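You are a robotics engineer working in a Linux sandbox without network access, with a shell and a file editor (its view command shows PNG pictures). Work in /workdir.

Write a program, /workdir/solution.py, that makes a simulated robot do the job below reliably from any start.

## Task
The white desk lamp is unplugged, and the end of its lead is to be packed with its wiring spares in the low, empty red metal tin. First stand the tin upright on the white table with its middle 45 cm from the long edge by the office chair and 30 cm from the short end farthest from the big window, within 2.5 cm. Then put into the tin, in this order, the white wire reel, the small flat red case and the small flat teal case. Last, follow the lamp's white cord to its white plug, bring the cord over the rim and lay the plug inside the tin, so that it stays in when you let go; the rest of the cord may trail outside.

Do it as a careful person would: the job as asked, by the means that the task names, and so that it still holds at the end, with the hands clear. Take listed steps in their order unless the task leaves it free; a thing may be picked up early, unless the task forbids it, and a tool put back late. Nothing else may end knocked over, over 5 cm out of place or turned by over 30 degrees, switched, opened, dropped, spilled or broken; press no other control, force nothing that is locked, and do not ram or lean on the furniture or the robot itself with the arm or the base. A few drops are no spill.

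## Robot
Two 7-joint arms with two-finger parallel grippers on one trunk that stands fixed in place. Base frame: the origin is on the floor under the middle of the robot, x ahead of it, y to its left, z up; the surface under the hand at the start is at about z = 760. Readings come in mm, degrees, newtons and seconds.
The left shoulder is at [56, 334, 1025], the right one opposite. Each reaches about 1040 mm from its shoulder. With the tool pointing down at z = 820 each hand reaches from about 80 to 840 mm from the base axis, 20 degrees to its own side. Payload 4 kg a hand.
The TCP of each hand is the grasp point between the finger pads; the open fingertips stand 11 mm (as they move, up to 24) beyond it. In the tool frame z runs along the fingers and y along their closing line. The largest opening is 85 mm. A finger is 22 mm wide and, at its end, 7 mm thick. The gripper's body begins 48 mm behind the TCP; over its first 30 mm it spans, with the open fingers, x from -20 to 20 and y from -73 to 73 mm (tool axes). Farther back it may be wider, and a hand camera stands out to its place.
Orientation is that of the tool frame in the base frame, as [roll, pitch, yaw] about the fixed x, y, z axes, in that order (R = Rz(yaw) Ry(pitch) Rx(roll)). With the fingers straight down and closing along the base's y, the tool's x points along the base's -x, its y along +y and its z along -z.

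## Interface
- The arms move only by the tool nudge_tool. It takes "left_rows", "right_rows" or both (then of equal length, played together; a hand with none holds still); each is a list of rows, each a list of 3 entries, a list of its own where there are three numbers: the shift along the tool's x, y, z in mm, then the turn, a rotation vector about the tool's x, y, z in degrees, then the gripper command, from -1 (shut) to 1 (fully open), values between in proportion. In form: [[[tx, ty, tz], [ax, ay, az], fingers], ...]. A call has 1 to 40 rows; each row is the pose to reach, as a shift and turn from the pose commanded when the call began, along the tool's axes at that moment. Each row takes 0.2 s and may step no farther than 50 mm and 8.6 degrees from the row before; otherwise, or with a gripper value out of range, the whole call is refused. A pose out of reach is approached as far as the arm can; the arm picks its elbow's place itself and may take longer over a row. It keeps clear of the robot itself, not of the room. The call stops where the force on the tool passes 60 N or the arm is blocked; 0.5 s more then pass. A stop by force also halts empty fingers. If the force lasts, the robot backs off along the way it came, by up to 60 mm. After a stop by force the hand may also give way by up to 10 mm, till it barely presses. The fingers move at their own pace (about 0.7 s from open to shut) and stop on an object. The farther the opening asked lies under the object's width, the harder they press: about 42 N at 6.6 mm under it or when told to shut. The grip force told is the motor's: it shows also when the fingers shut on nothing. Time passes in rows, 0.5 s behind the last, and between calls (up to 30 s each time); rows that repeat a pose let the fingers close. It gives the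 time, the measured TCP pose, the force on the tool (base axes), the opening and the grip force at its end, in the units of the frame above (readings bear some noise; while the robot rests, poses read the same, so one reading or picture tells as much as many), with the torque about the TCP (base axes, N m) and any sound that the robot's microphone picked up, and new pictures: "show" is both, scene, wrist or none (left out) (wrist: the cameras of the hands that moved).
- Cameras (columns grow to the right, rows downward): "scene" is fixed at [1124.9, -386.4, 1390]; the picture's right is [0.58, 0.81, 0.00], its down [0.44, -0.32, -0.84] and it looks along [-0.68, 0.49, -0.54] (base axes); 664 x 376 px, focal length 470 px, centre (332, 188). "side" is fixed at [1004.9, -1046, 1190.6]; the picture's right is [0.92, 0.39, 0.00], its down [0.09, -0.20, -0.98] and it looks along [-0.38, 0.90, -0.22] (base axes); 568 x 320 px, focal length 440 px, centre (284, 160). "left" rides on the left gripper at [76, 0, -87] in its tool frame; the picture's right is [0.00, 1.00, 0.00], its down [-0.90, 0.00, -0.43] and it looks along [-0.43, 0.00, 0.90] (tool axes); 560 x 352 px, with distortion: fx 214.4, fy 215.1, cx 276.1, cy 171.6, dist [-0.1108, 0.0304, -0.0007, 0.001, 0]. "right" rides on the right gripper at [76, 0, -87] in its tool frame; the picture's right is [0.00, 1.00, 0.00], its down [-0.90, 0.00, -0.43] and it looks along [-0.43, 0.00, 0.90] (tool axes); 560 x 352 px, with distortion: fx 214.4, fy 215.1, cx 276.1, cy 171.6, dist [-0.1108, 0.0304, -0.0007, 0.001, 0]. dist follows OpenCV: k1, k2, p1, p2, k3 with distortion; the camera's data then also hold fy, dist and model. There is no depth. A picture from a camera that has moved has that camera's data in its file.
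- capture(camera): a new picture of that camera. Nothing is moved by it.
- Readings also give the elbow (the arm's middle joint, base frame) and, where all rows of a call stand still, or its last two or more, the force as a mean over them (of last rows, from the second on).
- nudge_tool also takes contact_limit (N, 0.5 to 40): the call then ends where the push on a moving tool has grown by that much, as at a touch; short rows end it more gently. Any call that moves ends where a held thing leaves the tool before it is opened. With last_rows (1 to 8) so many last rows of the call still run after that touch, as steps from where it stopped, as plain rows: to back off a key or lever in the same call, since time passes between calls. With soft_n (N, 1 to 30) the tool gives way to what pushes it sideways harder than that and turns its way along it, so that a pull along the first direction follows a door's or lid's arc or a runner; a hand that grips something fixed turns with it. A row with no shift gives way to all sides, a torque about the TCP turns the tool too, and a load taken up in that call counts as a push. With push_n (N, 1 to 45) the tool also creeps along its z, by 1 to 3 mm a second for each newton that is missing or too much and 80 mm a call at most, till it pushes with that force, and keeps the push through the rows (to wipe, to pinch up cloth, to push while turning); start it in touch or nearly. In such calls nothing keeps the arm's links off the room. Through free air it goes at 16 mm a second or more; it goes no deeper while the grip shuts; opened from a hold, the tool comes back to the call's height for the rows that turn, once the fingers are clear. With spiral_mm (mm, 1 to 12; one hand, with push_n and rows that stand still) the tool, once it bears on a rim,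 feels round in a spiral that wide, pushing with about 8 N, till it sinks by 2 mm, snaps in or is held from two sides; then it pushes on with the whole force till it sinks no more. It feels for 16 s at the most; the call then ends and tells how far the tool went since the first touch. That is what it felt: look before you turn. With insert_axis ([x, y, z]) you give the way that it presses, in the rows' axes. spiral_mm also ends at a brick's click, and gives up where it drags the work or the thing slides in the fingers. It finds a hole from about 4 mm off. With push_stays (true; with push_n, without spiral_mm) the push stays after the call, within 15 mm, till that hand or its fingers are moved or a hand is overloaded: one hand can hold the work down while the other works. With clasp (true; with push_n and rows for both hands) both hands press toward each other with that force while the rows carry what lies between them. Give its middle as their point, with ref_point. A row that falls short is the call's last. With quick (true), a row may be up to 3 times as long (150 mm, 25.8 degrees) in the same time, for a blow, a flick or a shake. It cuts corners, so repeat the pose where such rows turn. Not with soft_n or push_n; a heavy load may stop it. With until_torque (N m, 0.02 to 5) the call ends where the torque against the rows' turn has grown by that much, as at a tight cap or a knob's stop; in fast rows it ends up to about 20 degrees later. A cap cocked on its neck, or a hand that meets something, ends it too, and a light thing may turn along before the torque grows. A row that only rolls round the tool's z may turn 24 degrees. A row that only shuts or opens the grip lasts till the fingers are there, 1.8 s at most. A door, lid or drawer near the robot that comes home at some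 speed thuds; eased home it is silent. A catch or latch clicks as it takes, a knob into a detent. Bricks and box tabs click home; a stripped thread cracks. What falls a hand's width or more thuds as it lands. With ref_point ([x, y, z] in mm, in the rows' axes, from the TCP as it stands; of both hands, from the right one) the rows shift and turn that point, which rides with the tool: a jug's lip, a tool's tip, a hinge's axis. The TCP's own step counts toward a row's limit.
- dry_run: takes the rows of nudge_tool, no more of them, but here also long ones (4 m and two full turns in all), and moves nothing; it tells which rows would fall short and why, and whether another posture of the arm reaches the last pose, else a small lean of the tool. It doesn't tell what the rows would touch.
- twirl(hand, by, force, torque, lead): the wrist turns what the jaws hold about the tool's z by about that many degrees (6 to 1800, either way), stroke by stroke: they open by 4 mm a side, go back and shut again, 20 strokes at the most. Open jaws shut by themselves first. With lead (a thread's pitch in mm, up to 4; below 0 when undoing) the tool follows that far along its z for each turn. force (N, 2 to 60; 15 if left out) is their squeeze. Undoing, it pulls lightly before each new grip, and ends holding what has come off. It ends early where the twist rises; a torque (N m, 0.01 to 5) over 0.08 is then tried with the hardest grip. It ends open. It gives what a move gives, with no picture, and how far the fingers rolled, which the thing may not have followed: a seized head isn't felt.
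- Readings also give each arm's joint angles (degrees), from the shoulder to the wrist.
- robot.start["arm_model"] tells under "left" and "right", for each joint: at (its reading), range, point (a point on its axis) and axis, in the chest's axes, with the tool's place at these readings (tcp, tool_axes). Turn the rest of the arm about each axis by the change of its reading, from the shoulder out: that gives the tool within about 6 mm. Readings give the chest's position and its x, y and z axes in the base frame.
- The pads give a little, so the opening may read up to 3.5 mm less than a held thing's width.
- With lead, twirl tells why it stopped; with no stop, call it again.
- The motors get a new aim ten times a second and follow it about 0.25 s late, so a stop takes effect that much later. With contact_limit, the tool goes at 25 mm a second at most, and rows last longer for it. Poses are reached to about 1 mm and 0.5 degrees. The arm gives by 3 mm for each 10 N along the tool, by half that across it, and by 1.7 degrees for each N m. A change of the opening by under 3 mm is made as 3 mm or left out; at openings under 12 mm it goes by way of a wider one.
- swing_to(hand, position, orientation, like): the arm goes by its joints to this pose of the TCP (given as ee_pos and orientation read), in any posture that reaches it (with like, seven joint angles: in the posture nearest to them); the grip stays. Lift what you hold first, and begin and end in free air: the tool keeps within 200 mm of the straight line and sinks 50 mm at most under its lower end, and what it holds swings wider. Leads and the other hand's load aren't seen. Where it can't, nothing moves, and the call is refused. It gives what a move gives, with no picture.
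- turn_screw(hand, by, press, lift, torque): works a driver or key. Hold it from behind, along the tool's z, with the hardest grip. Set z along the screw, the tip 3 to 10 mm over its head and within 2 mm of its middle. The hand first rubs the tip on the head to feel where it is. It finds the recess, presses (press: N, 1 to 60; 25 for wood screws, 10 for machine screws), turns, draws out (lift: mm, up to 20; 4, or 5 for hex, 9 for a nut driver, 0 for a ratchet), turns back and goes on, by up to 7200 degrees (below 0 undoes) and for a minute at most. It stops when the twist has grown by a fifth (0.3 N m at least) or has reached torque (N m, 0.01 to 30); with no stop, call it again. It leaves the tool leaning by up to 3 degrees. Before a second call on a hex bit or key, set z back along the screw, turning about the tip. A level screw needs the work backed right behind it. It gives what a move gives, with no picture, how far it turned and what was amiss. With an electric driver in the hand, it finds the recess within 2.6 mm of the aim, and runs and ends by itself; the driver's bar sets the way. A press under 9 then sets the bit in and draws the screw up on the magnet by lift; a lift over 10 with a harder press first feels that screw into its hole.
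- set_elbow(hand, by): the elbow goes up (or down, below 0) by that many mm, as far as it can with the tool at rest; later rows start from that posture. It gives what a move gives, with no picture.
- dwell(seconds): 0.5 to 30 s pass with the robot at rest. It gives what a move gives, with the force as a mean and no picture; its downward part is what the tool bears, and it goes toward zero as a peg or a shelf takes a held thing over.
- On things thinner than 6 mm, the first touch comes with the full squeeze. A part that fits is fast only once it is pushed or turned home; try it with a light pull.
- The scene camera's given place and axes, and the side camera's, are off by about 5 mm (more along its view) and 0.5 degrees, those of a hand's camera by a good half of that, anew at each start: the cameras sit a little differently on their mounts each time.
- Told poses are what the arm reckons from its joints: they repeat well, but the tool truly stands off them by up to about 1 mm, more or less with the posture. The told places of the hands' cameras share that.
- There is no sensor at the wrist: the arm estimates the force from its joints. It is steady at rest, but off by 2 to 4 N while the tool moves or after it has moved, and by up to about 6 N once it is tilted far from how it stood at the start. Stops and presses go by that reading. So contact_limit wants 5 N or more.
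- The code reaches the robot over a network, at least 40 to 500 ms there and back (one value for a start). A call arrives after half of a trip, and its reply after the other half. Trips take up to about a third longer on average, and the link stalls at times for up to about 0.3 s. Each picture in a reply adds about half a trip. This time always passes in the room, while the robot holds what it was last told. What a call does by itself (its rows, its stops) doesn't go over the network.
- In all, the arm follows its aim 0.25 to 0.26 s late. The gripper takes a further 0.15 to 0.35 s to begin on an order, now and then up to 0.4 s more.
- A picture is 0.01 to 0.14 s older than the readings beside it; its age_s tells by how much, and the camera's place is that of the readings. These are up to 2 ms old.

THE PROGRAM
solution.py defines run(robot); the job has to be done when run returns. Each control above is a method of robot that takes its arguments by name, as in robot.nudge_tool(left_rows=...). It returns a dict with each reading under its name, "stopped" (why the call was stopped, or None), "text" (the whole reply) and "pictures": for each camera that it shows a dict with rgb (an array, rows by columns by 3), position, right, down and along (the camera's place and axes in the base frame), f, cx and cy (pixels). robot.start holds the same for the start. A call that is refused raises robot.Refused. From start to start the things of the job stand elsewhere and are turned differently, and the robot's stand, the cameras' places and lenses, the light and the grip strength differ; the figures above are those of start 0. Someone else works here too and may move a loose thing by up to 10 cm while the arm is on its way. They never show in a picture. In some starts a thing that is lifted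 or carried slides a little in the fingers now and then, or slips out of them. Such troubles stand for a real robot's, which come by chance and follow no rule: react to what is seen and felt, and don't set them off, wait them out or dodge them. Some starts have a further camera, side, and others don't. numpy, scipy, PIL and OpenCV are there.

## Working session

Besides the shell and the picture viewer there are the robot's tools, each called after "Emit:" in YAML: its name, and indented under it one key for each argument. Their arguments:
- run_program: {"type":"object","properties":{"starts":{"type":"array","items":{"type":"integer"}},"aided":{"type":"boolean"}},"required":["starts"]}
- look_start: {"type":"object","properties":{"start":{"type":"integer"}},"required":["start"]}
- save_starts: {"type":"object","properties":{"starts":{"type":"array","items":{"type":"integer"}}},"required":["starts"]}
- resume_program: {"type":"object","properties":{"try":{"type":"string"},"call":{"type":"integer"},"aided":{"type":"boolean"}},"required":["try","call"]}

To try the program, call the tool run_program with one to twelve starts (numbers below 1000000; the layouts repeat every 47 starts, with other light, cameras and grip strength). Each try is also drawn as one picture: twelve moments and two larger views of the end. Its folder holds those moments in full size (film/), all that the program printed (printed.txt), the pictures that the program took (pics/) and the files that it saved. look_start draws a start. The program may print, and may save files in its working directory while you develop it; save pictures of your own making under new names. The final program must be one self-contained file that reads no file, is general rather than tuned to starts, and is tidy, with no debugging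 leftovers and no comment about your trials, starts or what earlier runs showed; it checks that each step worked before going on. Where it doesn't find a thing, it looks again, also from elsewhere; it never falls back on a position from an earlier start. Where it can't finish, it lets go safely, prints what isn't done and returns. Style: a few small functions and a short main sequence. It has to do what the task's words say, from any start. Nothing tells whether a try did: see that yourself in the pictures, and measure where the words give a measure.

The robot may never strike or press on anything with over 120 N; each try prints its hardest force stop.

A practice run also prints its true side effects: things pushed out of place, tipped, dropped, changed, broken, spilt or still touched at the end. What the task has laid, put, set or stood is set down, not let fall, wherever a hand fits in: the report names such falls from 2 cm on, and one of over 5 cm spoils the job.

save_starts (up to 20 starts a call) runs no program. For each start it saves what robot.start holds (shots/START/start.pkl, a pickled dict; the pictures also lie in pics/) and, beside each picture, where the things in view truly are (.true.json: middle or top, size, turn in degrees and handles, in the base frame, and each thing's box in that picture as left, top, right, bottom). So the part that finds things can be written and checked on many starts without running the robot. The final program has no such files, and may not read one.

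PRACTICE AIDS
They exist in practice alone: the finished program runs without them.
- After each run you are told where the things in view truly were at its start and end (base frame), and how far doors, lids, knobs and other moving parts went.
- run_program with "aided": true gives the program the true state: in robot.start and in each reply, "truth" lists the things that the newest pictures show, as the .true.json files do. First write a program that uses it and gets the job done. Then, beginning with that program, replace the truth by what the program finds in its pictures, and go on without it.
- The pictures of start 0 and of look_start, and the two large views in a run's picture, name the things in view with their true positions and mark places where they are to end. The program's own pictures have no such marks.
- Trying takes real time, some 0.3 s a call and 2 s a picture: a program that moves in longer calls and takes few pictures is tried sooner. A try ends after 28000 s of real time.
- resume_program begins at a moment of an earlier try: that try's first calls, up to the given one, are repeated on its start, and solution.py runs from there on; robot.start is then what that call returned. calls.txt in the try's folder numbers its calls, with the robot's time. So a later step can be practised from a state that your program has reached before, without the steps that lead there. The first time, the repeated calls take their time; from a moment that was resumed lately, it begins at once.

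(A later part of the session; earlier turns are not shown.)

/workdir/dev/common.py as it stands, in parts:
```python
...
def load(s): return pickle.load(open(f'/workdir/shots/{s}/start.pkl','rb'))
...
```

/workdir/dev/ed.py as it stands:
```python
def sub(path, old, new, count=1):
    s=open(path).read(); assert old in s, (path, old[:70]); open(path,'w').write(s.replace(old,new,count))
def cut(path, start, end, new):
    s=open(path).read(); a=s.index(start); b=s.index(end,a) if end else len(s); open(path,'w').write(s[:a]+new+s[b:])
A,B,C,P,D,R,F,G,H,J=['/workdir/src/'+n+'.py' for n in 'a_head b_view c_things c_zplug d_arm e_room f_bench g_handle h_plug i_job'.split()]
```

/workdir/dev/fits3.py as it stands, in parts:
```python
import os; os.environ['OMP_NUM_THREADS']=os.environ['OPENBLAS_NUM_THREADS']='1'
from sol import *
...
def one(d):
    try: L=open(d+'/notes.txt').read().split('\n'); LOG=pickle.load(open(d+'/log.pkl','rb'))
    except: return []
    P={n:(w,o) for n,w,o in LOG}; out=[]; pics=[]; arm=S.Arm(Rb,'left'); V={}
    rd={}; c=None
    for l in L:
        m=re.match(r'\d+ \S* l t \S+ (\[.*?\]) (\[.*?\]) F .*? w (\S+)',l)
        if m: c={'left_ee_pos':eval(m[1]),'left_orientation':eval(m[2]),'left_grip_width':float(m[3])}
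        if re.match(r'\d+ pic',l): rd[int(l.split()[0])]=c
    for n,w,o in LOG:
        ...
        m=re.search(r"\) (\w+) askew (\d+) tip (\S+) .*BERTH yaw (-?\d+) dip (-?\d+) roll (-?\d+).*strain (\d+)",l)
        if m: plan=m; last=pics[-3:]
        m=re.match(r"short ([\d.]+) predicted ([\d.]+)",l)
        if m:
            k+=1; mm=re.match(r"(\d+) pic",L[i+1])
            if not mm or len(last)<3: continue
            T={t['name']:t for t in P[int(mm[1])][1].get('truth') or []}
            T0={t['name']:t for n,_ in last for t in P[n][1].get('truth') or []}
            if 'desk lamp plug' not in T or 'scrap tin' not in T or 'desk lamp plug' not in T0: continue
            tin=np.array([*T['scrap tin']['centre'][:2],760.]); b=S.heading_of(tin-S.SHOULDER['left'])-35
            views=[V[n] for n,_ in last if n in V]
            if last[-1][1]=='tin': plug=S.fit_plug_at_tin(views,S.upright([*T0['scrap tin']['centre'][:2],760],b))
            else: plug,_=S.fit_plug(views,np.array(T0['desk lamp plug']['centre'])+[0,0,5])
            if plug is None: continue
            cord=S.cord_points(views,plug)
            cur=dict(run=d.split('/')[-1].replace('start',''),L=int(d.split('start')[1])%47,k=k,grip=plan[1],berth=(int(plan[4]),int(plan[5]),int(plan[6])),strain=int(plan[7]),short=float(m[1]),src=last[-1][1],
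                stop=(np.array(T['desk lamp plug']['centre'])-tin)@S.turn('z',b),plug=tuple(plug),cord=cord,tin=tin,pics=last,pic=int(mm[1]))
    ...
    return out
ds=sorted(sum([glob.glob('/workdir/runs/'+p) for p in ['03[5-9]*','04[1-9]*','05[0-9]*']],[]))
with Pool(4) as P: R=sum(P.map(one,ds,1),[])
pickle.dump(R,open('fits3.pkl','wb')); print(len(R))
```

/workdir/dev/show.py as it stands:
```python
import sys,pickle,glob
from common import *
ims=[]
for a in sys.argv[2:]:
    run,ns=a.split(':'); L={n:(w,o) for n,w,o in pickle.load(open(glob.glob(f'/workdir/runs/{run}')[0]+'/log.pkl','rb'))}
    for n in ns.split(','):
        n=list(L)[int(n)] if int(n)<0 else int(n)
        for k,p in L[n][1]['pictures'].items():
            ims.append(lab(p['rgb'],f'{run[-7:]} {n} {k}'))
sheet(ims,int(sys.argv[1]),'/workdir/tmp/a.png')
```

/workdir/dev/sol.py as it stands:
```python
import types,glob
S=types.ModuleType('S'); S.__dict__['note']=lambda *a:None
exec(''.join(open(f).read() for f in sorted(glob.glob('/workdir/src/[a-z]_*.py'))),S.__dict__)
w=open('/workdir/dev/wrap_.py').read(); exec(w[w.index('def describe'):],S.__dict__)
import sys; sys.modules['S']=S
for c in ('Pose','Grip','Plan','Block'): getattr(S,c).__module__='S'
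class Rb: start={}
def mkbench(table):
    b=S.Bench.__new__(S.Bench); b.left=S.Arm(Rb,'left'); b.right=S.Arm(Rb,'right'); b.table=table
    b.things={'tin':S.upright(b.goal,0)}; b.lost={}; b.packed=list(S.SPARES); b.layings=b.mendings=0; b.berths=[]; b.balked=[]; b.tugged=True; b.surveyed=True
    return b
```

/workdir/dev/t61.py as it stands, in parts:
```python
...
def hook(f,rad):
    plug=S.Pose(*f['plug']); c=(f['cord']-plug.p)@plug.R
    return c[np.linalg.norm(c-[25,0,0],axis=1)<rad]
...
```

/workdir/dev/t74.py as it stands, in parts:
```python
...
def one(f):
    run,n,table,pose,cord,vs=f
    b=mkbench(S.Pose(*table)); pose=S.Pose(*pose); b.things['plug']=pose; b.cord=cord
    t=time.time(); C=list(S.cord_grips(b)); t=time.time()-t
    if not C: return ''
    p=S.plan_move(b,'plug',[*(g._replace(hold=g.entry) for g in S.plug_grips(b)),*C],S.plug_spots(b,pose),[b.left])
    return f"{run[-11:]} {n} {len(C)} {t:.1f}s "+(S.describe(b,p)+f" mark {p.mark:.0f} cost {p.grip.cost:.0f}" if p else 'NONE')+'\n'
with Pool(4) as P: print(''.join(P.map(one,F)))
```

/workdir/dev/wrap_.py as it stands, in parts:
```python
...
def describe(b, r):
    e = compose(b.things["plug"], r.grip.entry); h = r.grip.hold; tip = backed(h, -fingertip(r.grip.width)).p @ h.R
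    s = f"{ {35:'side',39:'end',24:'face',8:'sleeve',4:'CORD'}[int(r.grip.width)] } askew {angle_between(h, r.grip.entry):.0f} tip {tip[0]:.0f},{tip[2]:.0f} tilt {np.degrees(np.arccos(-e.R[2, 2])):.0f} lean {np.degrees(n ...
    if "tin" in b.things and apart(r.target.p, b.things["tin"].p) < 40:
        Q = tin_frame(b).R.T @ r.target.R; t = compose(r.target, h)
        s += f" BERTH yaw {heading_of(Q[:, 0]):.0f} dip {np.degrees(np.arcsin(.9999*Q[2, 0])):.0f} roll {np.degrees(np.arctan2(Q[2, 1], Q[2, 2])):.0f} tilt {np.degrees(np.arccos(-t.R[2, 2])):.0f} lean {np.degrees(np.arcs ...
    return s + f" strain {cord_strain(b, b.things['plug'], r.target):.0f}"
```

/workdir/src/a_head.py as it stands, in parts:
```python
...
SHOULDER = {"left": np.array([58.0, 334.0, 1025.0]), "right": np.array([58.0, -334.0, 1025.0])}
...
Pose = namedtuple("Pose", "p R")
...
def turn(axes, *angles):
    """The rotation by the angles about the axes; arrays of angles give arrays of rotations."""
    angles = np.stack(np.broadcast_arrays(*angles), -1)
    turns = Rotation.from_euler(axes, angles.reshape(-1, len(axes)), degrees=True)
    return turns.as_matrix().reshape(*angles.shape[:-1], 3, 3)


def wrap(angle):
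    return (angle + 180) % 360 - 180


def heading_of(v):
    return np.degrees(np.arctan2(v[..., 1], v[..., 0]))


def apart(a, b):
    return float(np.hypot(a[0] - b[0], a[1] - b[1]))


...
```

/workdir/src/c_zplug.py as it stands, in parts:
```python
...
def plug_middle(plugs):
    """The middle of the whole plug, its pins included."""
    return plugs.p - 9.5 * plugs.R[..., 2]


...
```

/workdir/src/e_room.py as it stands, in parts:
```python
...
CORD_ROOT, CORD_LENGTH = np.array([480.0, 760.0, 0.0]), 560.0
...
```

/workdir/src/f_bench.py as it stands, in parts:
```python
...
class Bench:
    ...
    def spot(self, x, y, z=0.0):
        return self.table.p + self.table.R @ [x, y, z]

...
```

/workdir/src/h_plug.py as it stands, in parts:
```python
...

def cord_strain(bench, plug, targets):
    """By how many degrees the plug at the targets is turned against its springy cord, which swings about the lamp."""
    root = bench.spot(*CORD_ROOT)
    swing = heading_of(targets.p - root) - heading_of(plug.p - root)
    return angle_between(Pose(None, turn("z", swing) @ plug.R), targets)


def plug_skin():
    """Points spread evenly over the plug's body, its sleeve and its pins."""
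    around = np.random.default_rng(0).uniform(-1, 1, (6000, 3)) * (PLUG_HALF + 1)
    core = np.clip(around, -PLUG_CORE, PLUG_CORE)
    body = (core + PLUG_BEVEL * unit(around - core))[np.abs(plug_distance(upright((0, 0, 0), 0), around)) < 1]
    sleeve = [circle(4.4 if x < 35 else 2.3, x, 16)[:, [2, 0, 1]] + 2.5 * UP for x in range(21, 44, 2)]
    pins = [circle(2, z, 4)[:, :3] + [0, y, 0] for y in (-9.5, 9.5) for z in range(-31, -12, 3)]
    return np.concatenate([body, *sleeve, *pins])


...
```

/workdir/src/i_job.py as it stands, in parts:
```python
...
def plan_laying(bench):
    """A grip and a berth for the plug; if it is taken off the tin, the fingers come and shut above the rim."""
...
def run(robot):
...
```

View /workdir/runs/056_start776/film.png

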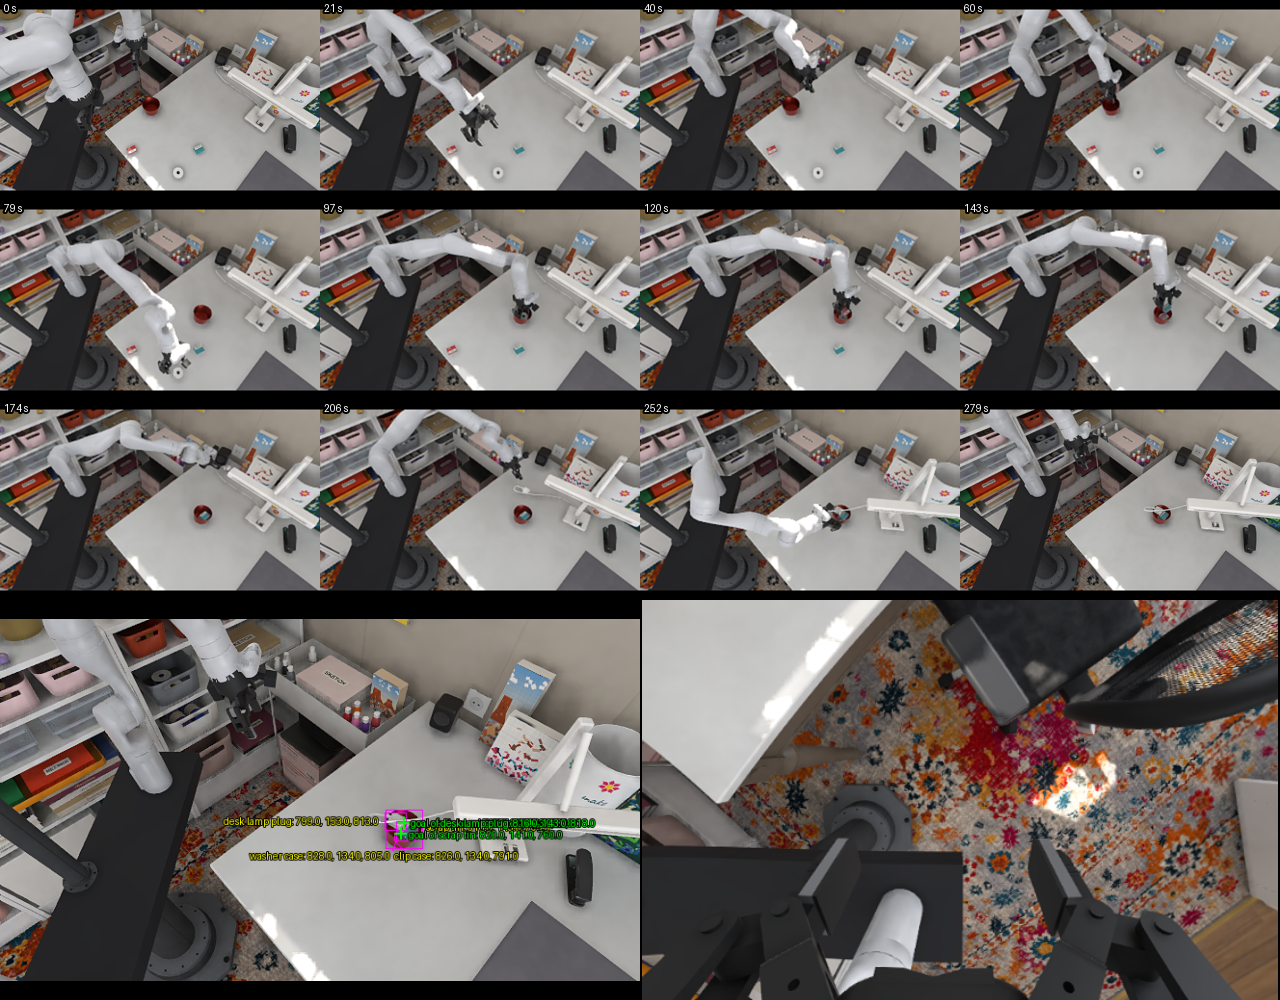

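```bash
cd /workdir/dev; k=$(grep -n ">> lay_plug" /tmp/n.txt | head -1 | cut -d: -f1); sed -n "$((k+27)),$((k+62))p" /tmp/n.txt | grep -v "look_at" | cut -c1-205; grep " pic " ../runs/056_start776/notes.txt | tail -14 | awk '{print $1}' | paste -sd,; python show.py 3 056_start776:$(grep " pic " ../runs/056_start776/notes.txt | tail -12 | awk '{print $1}' | sed -n '1p;3p;5p;6p;7p;11p' | paste -sd,)
```

```text
121 lay_plufetch_pluset_down>let_go>grip l t 200.0 [797.2, 338.9, 784.4] [-179.8, -50.4, 74.7] F [-2.0, -0.9, 1.4] w 22.8 0.1 [23, 82, 24, 30, 28, 75, -102] 1084  
122 fetch_pluset_down>let_go>move l t 202.6 [779.2, 264.8, 847.7] [-179.9, -50.3, 74.7] F [-0.2, -0.9, -1.3] w 22.8 0.0 [28, 79, 24, 24, 27, 86, -100] 1105  
   plug [204.7 611.3  28.7] boot 203.5 pitch 25.0 roll -35.1 up 0.7 score 203.2 err [ 1.1 -0.6  1. ] 3.3 tilt 49
>> plan_move plug
   plan ('left', 60, 19.4, [280.0, 454.0, 60.0], 'mark', -36.0) side askew 0 tip 15,9 tilt 35 lean -35 twist 42 gap 30 BERTH yaw 180 dip 15 roll -0 tilt 21 lean 0 twist 36 strain 56
134 lay_plutake>travel>move l t 220.9 [846.2, 284.5, 854.4] [-144.7, -3.9, -43.2] F [-1.2, -1.1, -1.5] w 85.0 0.0 [6, 66, -24, 46, 60, 62, 3] 1201  
confirm_plug 2.0 [-0.4 -3.5  0. ]
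136 attempt>lay_plutake>grip l t 223.4 [846.5, 283.7, 855.1] [-144.7, -3.9, -43.2] F [0.0, -1.4, -1.7] w 60.5 0.1 [6, 66, -24, 46, 60, 62, 2] 1201  
137 attempt>lay_plutake>move l t 224.2 [855.8, 291.8, 836.0] [-144.8, -4.3, -43.5] F [1.1, -3.0, 0.0] w 60.5 0.0 [6, 68, -24, 44, 60, 60, 3] 1187  
138 attempt>lay_plutake>feel l t 226.6 [874.2, 308.3, 799.5] [-144.7, -3.9, -43.5] F [-0.6, -2.6, -1.4] w 60.5 0.0 [5, 73, -23, 38, 60, 58, 6] 1149  
140 attempt>lay_plutake>grip l t 228.3 [874.3, 307.9, 801.1] [-144.6, -3.8, -43.6] F [1.6, -1.3, 1.0] w 36.8 43.5 [5, 73, -23, 38, 60, 58, 6] 1150  
141 attempt>lay_plutake>move l t 230.3 [874.7, 308.4, 846.3] [-144.7, -4.0, -43.5] F [-0.5, -1.7, -1.6] w 36.4 43.9 [5, 70, -24, 37, 58, 62, 10] 1171  
142 lay_plulower_plutravel>move l t 231.1 [875.1, 308.5, 849.4] [-144.7, -4.0, -43.5] F [0.8, -1.1, -2.4] w 36.4 44.1 [5, 70, -24, 36, 58, 62, 10] 1172  
143 lay_plulower_plutravel>move l t 236.7 [817.7, 152.1, 899.7] [179.7, -21.0, -49.1] F [0.7, -1.2, -1.0] w 36.4 44.2 [-2, 69, -50, 28, 35, 73, 31] 1177  
144 attempt>lay_plulower_plutravel>raise_elbow l t 238.7 [817.9, 152.6, 899.4] [179.6, -20.9, -49.0] F [1.5, -0.4, -1.7] w 36.4 44.0 [3, 66, -20, 28, 5, 71, 39] 1201  
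145 lay_plulower_plutravel>move l t 239.9 [817.3, 152.0, 887.3] [-179.7, -20.9, -49.1] F [0.3, -0.8, -1.3] w 36.4 44.2 [3, 65, -20, 32, 5, 68, 39] 1203  
   fit tin 1 92 [825.9 141.2] err [ 2.9 -1.8] -0.0
147 attempt>lay_plulower_plumove l t 240.8 [817.0, 150.9, 881.3] [180.0, -21.3, -49.0] F [-1.1, -1.1, 0.4] w 36.4 43.3 [3, 65, -20, 33, 5, 67, 39] 1202  
148 attempt>lay_plulower_plufeel l t 243.2 [817.7, 151.0, 848.6] [179.9, -21.2, -49.0] F [-0.5, -0.7, 0.5] w 36.4 43.4 [3, 67, -20, 35, 5, 63, 39] 1192 stopped in row 9 (left hand): touch
short 17.2 predicted 56.9
150 attempt>lay_plulower_plumove l t 244.2 [816.9, 150.8, 849.2] [-180.0, -20.9, -49.1] F [-0.4, -1.0, 0.0] w 36.4 43.6 [3, 67, -20, 35, 5, 63, 39] 1192  
151 attempt>lay_plulower_plulet_go>grip l t 245.5 [816.8, 150.8, 849.4] [-179.9, -20.8, -49.1] F [-0.2, -1.1, -0.1] w 45.1 0.6 [3, 67, -20, 35, 5, 63, 39] 1192  
152 lay_plulower_plulet_go>move l t 248.1 [794.3, 178.2, 942.8] [-179.9, -20.8, -49.1] F [-0.2, -0.9, -1.4] w 45.1 0.0 [0, 58, -20, 37, 4, 70, 39] 1249  
>> inspect_tin
106,109,113,125,129,133,135,139,146,149,156,161,165,167
```

View /workdir/tmp/a.png

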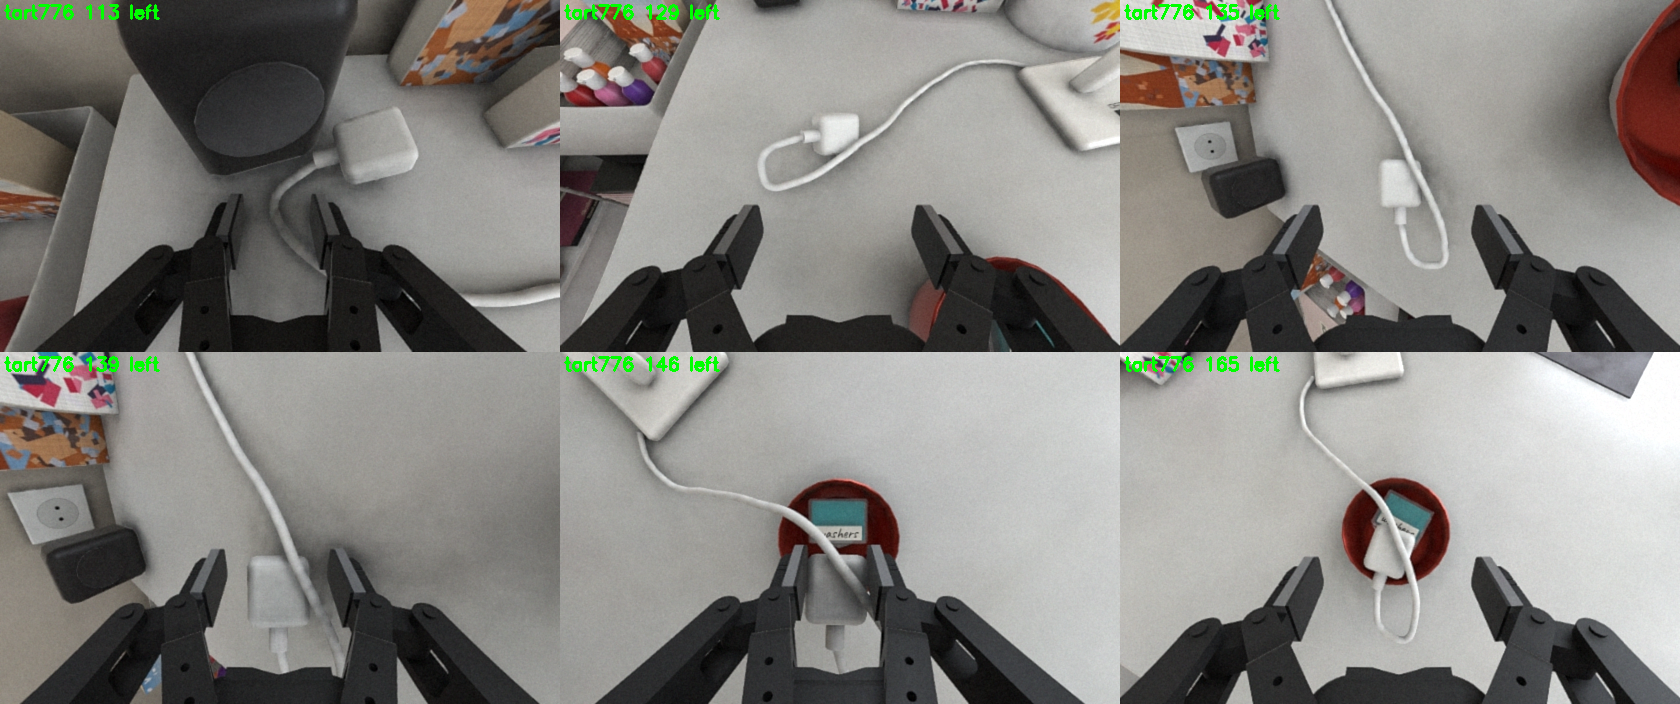

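```bash
cd /workdir/dev; python - <<'E'
s=open('fits3.py').read()
s=s.replace("ds=sorted(sum([glob.glob('/workdir/runs/'+p) for p in ['03[5-9]*','04[1-9]*','05[0-9]*']],[]))","ds=sorted(sum([glob.glob('/workdir/runs/'+p) for p in sys.argv[1:]],[]))").replace("pickle.dump(R,","R=pickle.load(open('fits3.pkl','rb'))+R; pickle.dump(R,")
open('fits3.py','w').write(s)
E
python fits3.py '056*'; cat > t62.py <<'E'
from sol import *
import pickle,numpy as np,functools
F=pickle.load(open('fits3.pkl','rb'))
@functools.cache
def lamps(run):
    out=[]
    for n,w,o in pickle.load(open('/workdir/runs/'+run.replace('_','_start')+'/log.pkl','rb')):
        for t in o.get('truth') or []:
            if t['name']=='desk lamp': out.append((n,t['yaw']+45))
    return out
R45=S.turn('z',-45); rows=[]
for f in F:
    if f['src']!='plug': continue
    goal=np.array([749.2,70.8,760])+35.355*np.round((f['tin']-[749.2,70.8,760])/35.355); root=goal+R45@[180,310,0]
    plug=S.Pose(*f['plug']); b=S.heading_of(goal-S.SHOULDER['left'])-35
    Q=S.turn('z',b)@S.turn('ZYX',f['berth'][0],-f['berth'][1],f['berth'][2]); p=f['tin']+S.turn('z',b)@[-22,0,60]
    psi=S.wrap(S.heading_of(plug.R[:,0])-S.heading_of(root-plug.p)); psi2=S.wrap(S.heading_of(Q[:,0])-S.heading_of(root-p))
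    c=(f['cord']-plug.p)@S.turn('z',S.heading_of(plug.R[:,0])); c=c[np.hypot(c[:,0],c[:,1])>30]
    L=lamps(f['run']); l0=[v for n,v in L if n<=f['pics'][-1][0]]; l1=[v for n,v in L if n<=f['pic']+18]
    f.update(psi=psi,psi2=psi2,side=np.median(c[:,1]) if len(c) else 0,span=S.apart(plug.p,root),l0=l0[-1] if l0 else 0,l1=l1[-1] if l1 else 0,root=root); rows.append(f)
pickle.dump(rows,open('/tmp/hook.pkl','wb'))
for f in sorted(rows,key=lambda f:(f['L'],f['run'])):
    if f['l1']-f['l0']>8 or abs(f['psi'])>110: print('L%02d'%f['L'],f['run'],f['k'],f['grip'][:4],f['berth'],'span %.0f psi %.0f side %.0f -> %.0f lamp %.0f>%.0f'%(f['span'],f['psi'],f['side'],f['psi2'],f['l0'],f['l1']),'h',f['end'][2] if np.hypot(*f['end'][:2])<36 else 'OUT')
E
python t62.py
```

```text
181
L01 038_236 1 end (165, 15, 30) span 297 psi 177 side -24 -> 98 lamp 0>0 h 59
L01 042_377 1 end (165, 0, 15) span 295 psi -178 side -27 -> 98 lamp 0>0 h 56
L01 052_706 1 side (0, 15, 0) span 291 psi 164 side -15 -> -67 lamp 0>0 h 54
L03 038_238 2 side (30, 30, 15) span 326 psi -59 side 44 -> -34 lamp 0>19 h 57
L07 035_148 1 side (-90, 30, 0) span 285 psi -172 side -9 -> -157 lamp 0>28 h 51
L07 036_195 1 side (180, 15, 0) span 285 psi -173 side -8 -> 113 lamp 0>63 h OUT
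L07 037_242 1 face (-120, 15, 90) span 295 psi -178 side -20 -> 173 lamp 0>19 h 66
L07 042_383 1 face (-15, 30, 90) span 294 psi -177 side -24 -> -82 lamp 0>0 h 78
L07 045_430 1 face (-15, 30, 90) span 293 psi -178 side -22 -> -82 lamp 0>0 h 75
L07 045_477 1 face (-15, 30, 90) span 291 psi -165 side -29 -> -82 lamp 0>0 h 77
L07 045_524 1 face (0, 30, 90) span 290 psi -179 side -19 -> -67 lamp 0>0 h 67
L07 056_759 1 face (0, 30, 90) span 292 psi 176 side -19 -> -68 lamp 0>0 h 54
L08 054_760 1 slee (75, 45, 0) span 300 psi 2 side 41 -> 9 lamp 0>15 h 49
L10 042_386 1 side (0, 15, 0) span 304 psi -88 side -3 -> -64 lamp 9>40 h 60
L10 045_433 1 side (0, 15, 0) span 320 psi -43 side -3 -> -65 lamp 0>18 h 52
L10 045_480 1 side (0, 15, 0) span 312 psi -45 side 3 -> -64 lamp 0>16 h 61
L13 037_201 1 slee (-105, 75, 75) span 326 psi -121 side 5 -> -169 lamp 0>12 h 54
L13 052_718 1 slee (0, 30, 30) span 316 psi -85 side -6 -> -65 lamp 1>30 h OUT
L13 052_718 2 side (75, 45, 0) span 407 psi -156 side -28 -> 11 lamp 30>30 h 58
L13 056_765 1 side (-15, 15, 0) span 322 psi -134 side 7 -> -78 lamp 7>21 h 48
L14 038_249 1 side (0, 30, 15) span 317 psi -80 side 50 -> -67 lamp 0>18 h 49
L14 052_719 1 side (0, 60, 0) span 316 psi -86 side 45 -> -68 lamp 0>9 h 64
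L14 056_766 1 side (0, 30, 0) span 312 psi -85 side 39 -> -69 lamp 0>10 h 59
L15 038_250 1 side (0, 15, 0) span 335 psi -119 side 10 -> -69 lamp 0>0 h 53
L15 054_767 1 side (0, 15, 0) span 333 psi -120 side 11 -> -69 lamp 0>0 h 50
L20 036_161 1 face (0, 30, 90) span 323 psi 157 side -35 -> -64 lamp 0>0 h 63
L20 039_302 1 end (150, 15, 30) span 313 psi 164 side -34 -> 85 lamp 0>0 h 61
L20 052_725 1 face (0, 30, 90) span 316 psi 159 side -34 -> -64 lamp 0>0 h 68
L20 056_772 1 end (150, 15, 30) span 316 psi 161 side -27 -> 85 lamp 0>0 h 62
L21 055_773 1 side (180, 30, 0) span 297 psi 120 side -27 -> 116 lamp 0>19 h 54
L22 036_163 1 side (180, 0, 0) span 327 psi 122 side -25 -> 118 lamp 0>3 h 57
L22 052_727 1 side (180, 0, 0) span 326 psi 122 side -23 -> 119 lamp 0>1 h 50
L23 036_164 1 side (180, 15, 0) span 302 psi 173 side -62 -> 121 lamp 0>0 h 53
L23 055_775 1 side (180, 15, 0) span 298 psi 176 side -61 -> 122 lamp 0>0 h 53
L24 036_165 1 side (-15, 15, 15) span 347 psi -126 side 49 -> -75 lamp 0>0 h 52
L24 041_353 1 side (180, 0, 0) span 291 psi 161 side 23 -> 118 lamp 2>21 h 61
L24 041_400 1 side (180, 0, 0) span 288 psi 154 side 23 -> 119 lamp 4>23 h 62
L24 041_447 1 side (180, 0, 0) span 291 psi 153 side 25 -> 119 lamp 2>21 h 61
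L24 041_494 1 side (180, 0, 0) span 292 psi 166 side 20 -> 119 lamp 0>20 h 60
L24 042_353 1 side (0, 75, -135) span 329 psi 148 side 29 -> -61 lamp 16>16 h 69
L24 042_400 1 side (180, 30, 0) span 315 psi 144 side 14 -> 119 lamp 13>32 h 53
L24 042_447 1 slee (-30, 30, -45) span 321 psi 173 side 16 -> -90 lamp 10>10 h 61
L24 042_494 1 side (180, 0, 0) span 325 psi 178 side 24 -> 119 lamp 10>24 h 57
L24 045_588 1 face (-15, 30, -75) span 318 psi 169 side 18 -> -75 lamp 13>13 h 60
L24 045_635 1 side (180, 0, 0) span 324 psi 176 side 23 -> 119 lamp 11>23 h 61
L24 045_682 2 end (120, 15, -60) span 346 psi 152 side 20 -> 60 lamp 21>21 h 60
L24 056_776 1 side (180, 15, 0) span 309 psi 174 side 13 -> 119 lamp 12>40 h 53
L27 036_168 1 side (180, 15, 0) span 312 psi 107 side -9 -> 118 lamp 0>19 h 54
L27 045_403 1 side (180, 15, 0) span 314 psi 101 side -10 -> 118 lamp 0>14 h OUT
L29 036_170 1 side (180, 15, 0) span 320 psi -142 side -3 -> 121 lamp 4>19 h 55
L29 037_217 1 slee (-75, 60, 0) span 323 psi -139 side 5 -> -133 lamp 0>12 h 57
L29 045_405 1 slee (-75, 45, 0) span 332 psi -131 side 2 -> -134 lamp 11>16 h 55
L29 055_781 1 slee (-15, 15, 0) span 311 psi -132 side 4 -> -74 lamp 0>14 h OUT
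L30 038_265 2 slee (-117, 89, 63) span 307 psi -96 side -4 -> 180 lamp 0>13 h 51
L30 052_735 1 slee (-75, 45, 0) span 322 psi -118 side 10 -> -139 lamp 0>14 h 58
L31 037_219 1 side (0, 15, 0) span 316 psi -58 side 4 -> -61 lamp 0>16 h 60
L31 052_736 1 side (0, 15, 0) span 305 psi -72 side -5 -> -62 lamp 0>15 h 61
L32 055_784 1 side (0, 0, 0) span 297 psi -79 side -5 -> -68 lamp 1>12 h 66
L34 055_786 1 side (0, 30, 15) span 310 psi -80 side 42 -> -65 lamp 0>11 h 50
L39 056_791 1 end (165, 0, 60) span 316 psi 140 side -19 -> 98 lamp 0>0 h 61
L39 056_791 2 slee (90, 15, 15) span 326 psi 131 side -27 -> 21 lamp 0>0 h 52
L43 056_795 1 end (150, 15, 30) span 305 psi 153 side -29 -> 85 lamp 0>0 h 62
L43 056_795 2 end (90, 15, 15) span 331 psi 134 side -25 -> 25 lamp 0>0 h 60
L45 055_797 1 slee (-90, 45, 0) span 280 psi -128 side 1 -> -153 lamp 0>15 h 53
L46 055_798 1 side (0, 15, 0) span 299 psi -48 side -7 -> -64 lamp 0>21 h OUT
```

```bash
cd /workdir/dev; cat > t63.py <<'E'
import os; os.environ['OMP_NUM_THREADS']=os.environ['OPENBLAS_NUM_THREADS']='1'
from sol import *
import pickle,numpy as np,sys
from multiprocessing import Pool
F=[f for f in pickle.load(open('/tmp/hook.pkl','rb')) if abs(f['psi'])>90]
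R45=S.turn('z',-45)
def one(f):
    b=mkbench(S.Pose(f['root']-R45@S.CORD_ROOT,R45)); plug=S.Pose(*f['plug']); b.things['plug']=plug; b.cord=f['cord']
    p=S.plan_laying(b); s='L%02d %s %d psi %.0f side %.0f '%(f['L'],f['run'],f['k'],f['psi'],f['side'])
    if p is None: return s,'NONE',''
    d=S.describe(b,p).split(); i=d.index('BERTH')
    return s,f"{d[0]} ask {d[2]} ({d[i+2]},{d[i+4]},{d[i+6]}) h {S.plug_middle(p.target)[2]-763:.0f}",f"{p.mark:.0f}"
with Pool(4) as P: out=P.map(one,sorted(F,key=lambda f:(f['L'],f['run'])),1)
pickle.dump(out,open(sys.argv[1],'wb'))
if len(sys.argv)>2:
    old=pickle.load(open(sys.argv[2],'rb'))
    for a,b in zip(old,out):
        if a[1]!=b[1]: print(a[0],'|',a[1],a[2],'->',b[1],b[2])
    print(len(out))
E
time python t63.py /tmp/p0.pkl; python - <<'E'
from ed import *
cut(H,"def cord_strain(","def plug_skin(",'''def hook(bench, plug):
    """From -1 to 1, how far and which way round the cord hooks back to get to the plug's sleeve."""
    sleeve = heading_of(plug.R[:, 0])
    back = turn("z", heading_of(bench.spot(*CORD_ROOT) - plug.p) - sleeve)[:, 0]
    beside = np.clip((bench.cord - plug.p) @ turn("z", sleeve)[:, 1], -30, 30).sum() / (len(bench.cord) + 1)
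    return np.sign(beside + 10 * back[1]) * np.clip(1.5 * back[0], -1, 0)


def cord_strain(bench, plug, targets):
    """By how many degrees the plug at the targets is turned against its springy cord, which swings about the lamp.

    A turn that curls a hook in the cord tighter counts for more: it shortens the cord, which then tugs at the lamp."""
    root = bench.spot(*CORD_ROOT)
    at_ease = turn("z", heading_of(targets.p - root) - heading_of(plug.p - root)) @ plug.R
    spins = Rotation.from_matrix(targets.R @ at_ease.swapaxes(-1, -2)).as_rotvec(degrees=True)
    return np.linalg.norm(spins, axis=-1) + 3 * np.maximum(hook(bench, plug) * spins[..., 2], 0)


''')
E
sed -n '/^def hook/,/^def plug_skin/p' ../src/h_plug.py | tail -8; python - <<'E'
from sol import *
import pickle,numpy as np
R45=S.turn('z',-45); s={}
for f in pickle.load(open('/tmp/hook.pkl','rb')):
    if abs(f['psi'])>90:
        b=mkbench(S.Pose(f['root']-R45@S.CORD_ROOT,R45)); b.cord=f['cord']; s.setdefault(f['L'],[]).append('%.1f'%S.hook(b,S.Pose(*f['plug'])))
for k in sorted(s): print(k,*s[k],end=' | ')
E
```

```text
    A turn that curls a hook in the cord tighter counts for more: it shortens the cord, which then tugs at the lamp."""
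    root = bench.spot(*CORD_ROOT)
    at_ease = turn("z", heading_of(targets.p - root) - heading_of(plug.p - root)) @ plug.R
    spins = Rotation.from_matrix(targets.R @ at_ease.swapaxes(-1, -2)).as_rotvec(degrees=True)
    return np.linalg.norm(spins, axis=-1) + 3 * np.maximum(hook(bench, plug) * spins[..., 2], 0)


def plug_skin():
1 1.0 1.0 1.0 | 3 -0.5 | 7 1.0 1.0 1.0 1.0 1.0 1.0 1.0 1.0 | 12 -0.4 -0.3 -0.4 | 13 -0.8 1.0 -1.0 | 15 -0.7 -0.7 | 20 1.0 1.0 1.0 1.0 | 21 0.7 | 22 0.8 0.8 | 23 1.0 1.0 | 24 -0.9 -1.0 -1.0 -1.0 -1.0 -1.0 -1.0 -1.0 -1.0 -1.0 -1.0 -1.0 -1.0 | 25 -0.3 -0.3 -0.4 | 26 0.3 | 27 0.5 0.3 0.3 0.2 | 29 -1.0 -1.0 -1.0 -1.0 -0.1 -0.5 | 30 -0.5 -0.2 -0.0 -0.7 | 33 0.2 0.2 | 39 1.0 1.0 | 43 1.0 1.0 | 44 -0.5 | 45 -0.9 | 
real	1m55.266s
user	3m43.712s
sys	0m2.669s
```

```bash
cd /workdir/dev; python t63.py /tmp/p1.pkl /tmp/p0.pkl
```

```text
L01 052_706 1 psi 164 side -15  | side ask 25 (-0,15,0) h 50 -39 -> side ask 8 (150,-0,-15) h 52 -40
L07 037_242 1 psi -178 side -20  | face ask 0 (-15,30,90) h 62 -46 -> face ask 0 (-135,15,90) h 63 -48
L07 042_383 1 psi -177 side -24  | face ask 0 (-15,30,90) h 62 -44 -> face ask 0 (-135,15,90) h 63 -47
L07 045_430 1 psi -178 side -22  | face ask 0 (-15,30,90) h 62 -44 -> face ask 0 (-135,15,90) h 63 -46
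L07 045_477 1 psi -165 side -29  | face ask 0 (-15,30,90) h 62 -49 -> face ask 0 (-105,15,90) h 63 -52
L07 045_524 1 psi -179 side -19  | face ask 0 (-15,30,90) h 62 -46 -> face ask 0 (-135,15,90) h 63 -47
L13 037_201 1 psi -121 side 5  | sleeve ask 0 (-90,75,45) h 56 -51 -> sleeve ask 0 (-90,75,75) h 56 -52
L13 052_718 2 psi -156 side -28  | sleeve ask 0 (75,75,-30) h 55 -24 -> sleeve ask 0 (180,89,-153) h 56 -26
L20 036_161 1 psi 157 side -35  | face ask 0 (0,30,90) h 61 -45 -> face ask 0 (180,0,75) h 61 -49
L20 052_725 1 psi 159 side -34  | face ask 0 (0,30,90) h 61 -44 -> face ask 0 (180,0,75) h 61 -47
L24 041_353 1 psi 161 side 23  | side ask 0 (180,0,0) h 52 -26 -> side ask 0 (-135,15,0) h 56 -35
L24 041_400 1 psi 154 side 23  | side ask 0 (180,0,0) h 52 -25 -> side ask 0 (-150,0,0) h 55 -36
L24 041_447 1 psi 153 side 25  | side ask 0 (180,0,0) h 52 -25 -> side ask 8 (-0,15,0) h 50 -36
L24 041_494 1 psi 166 side 20  | side ask 0 (180,0,0) h 52 -26 -> side ask 11 (-0,15,0) h 50 -36
L24 042_400 1 psi 144 side 14  | side ask 25 (180,30,0) h 50 -37 -> side ask 25 (-165,30,0) h 52 -48
L24 042_494 1 psi 178 side 24  | side ask 0 (180,0,0) h 52 -29 -> side ask 0 (-15,15,0) h 53 -29
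L24 045_588 1 psi 169 side 18  | end ask 16 (120,15,-60) h 61 -53 -> sleeve ask 0 (-30,15,-45) h 59 -57
L24 045_635 1 psi 176 side 23  | side ask 0 (180,0,0) h 52 -29 -> side ask 0 (-15,15,0) h 53 -30
L24 045_682 2 psi 152 side 20  | end ask 8 (135,15,-60) h 61 -37 -> side ask 45 (180,15,-0) h 48 -51
L26 036_167 1 psi 100 side -10  | side ask 25 (180,15,-0) h 48 -26 -> sleeve ask 0 (75,45,15) h 50 -27
L29 036_170 1 psi -142 side -3  | side ask 0 (-90,30,0) h 48 -47 -> side ask 0 (-15,30,15) h 58 -50
L30 038_265 1 psi -109 side 16  | sleeve ask 0 (-75,60,-0) h 51 -33 -> sleeve ask 0 (75,75,-75) h 55 -38
L30 052_735 1 psi -118 side 10  | sleeve ask 0 (-75,45,0) h 50 -24 -> sleeve ask 0 (45,75,-75) h 55 -28
L45 055_797 1 psi -128 side 1  | sleeve ask 0 (-90,45,0) h 49 -37 -> end ask 8 (-15,-0,-30) h 58 -43
68
```

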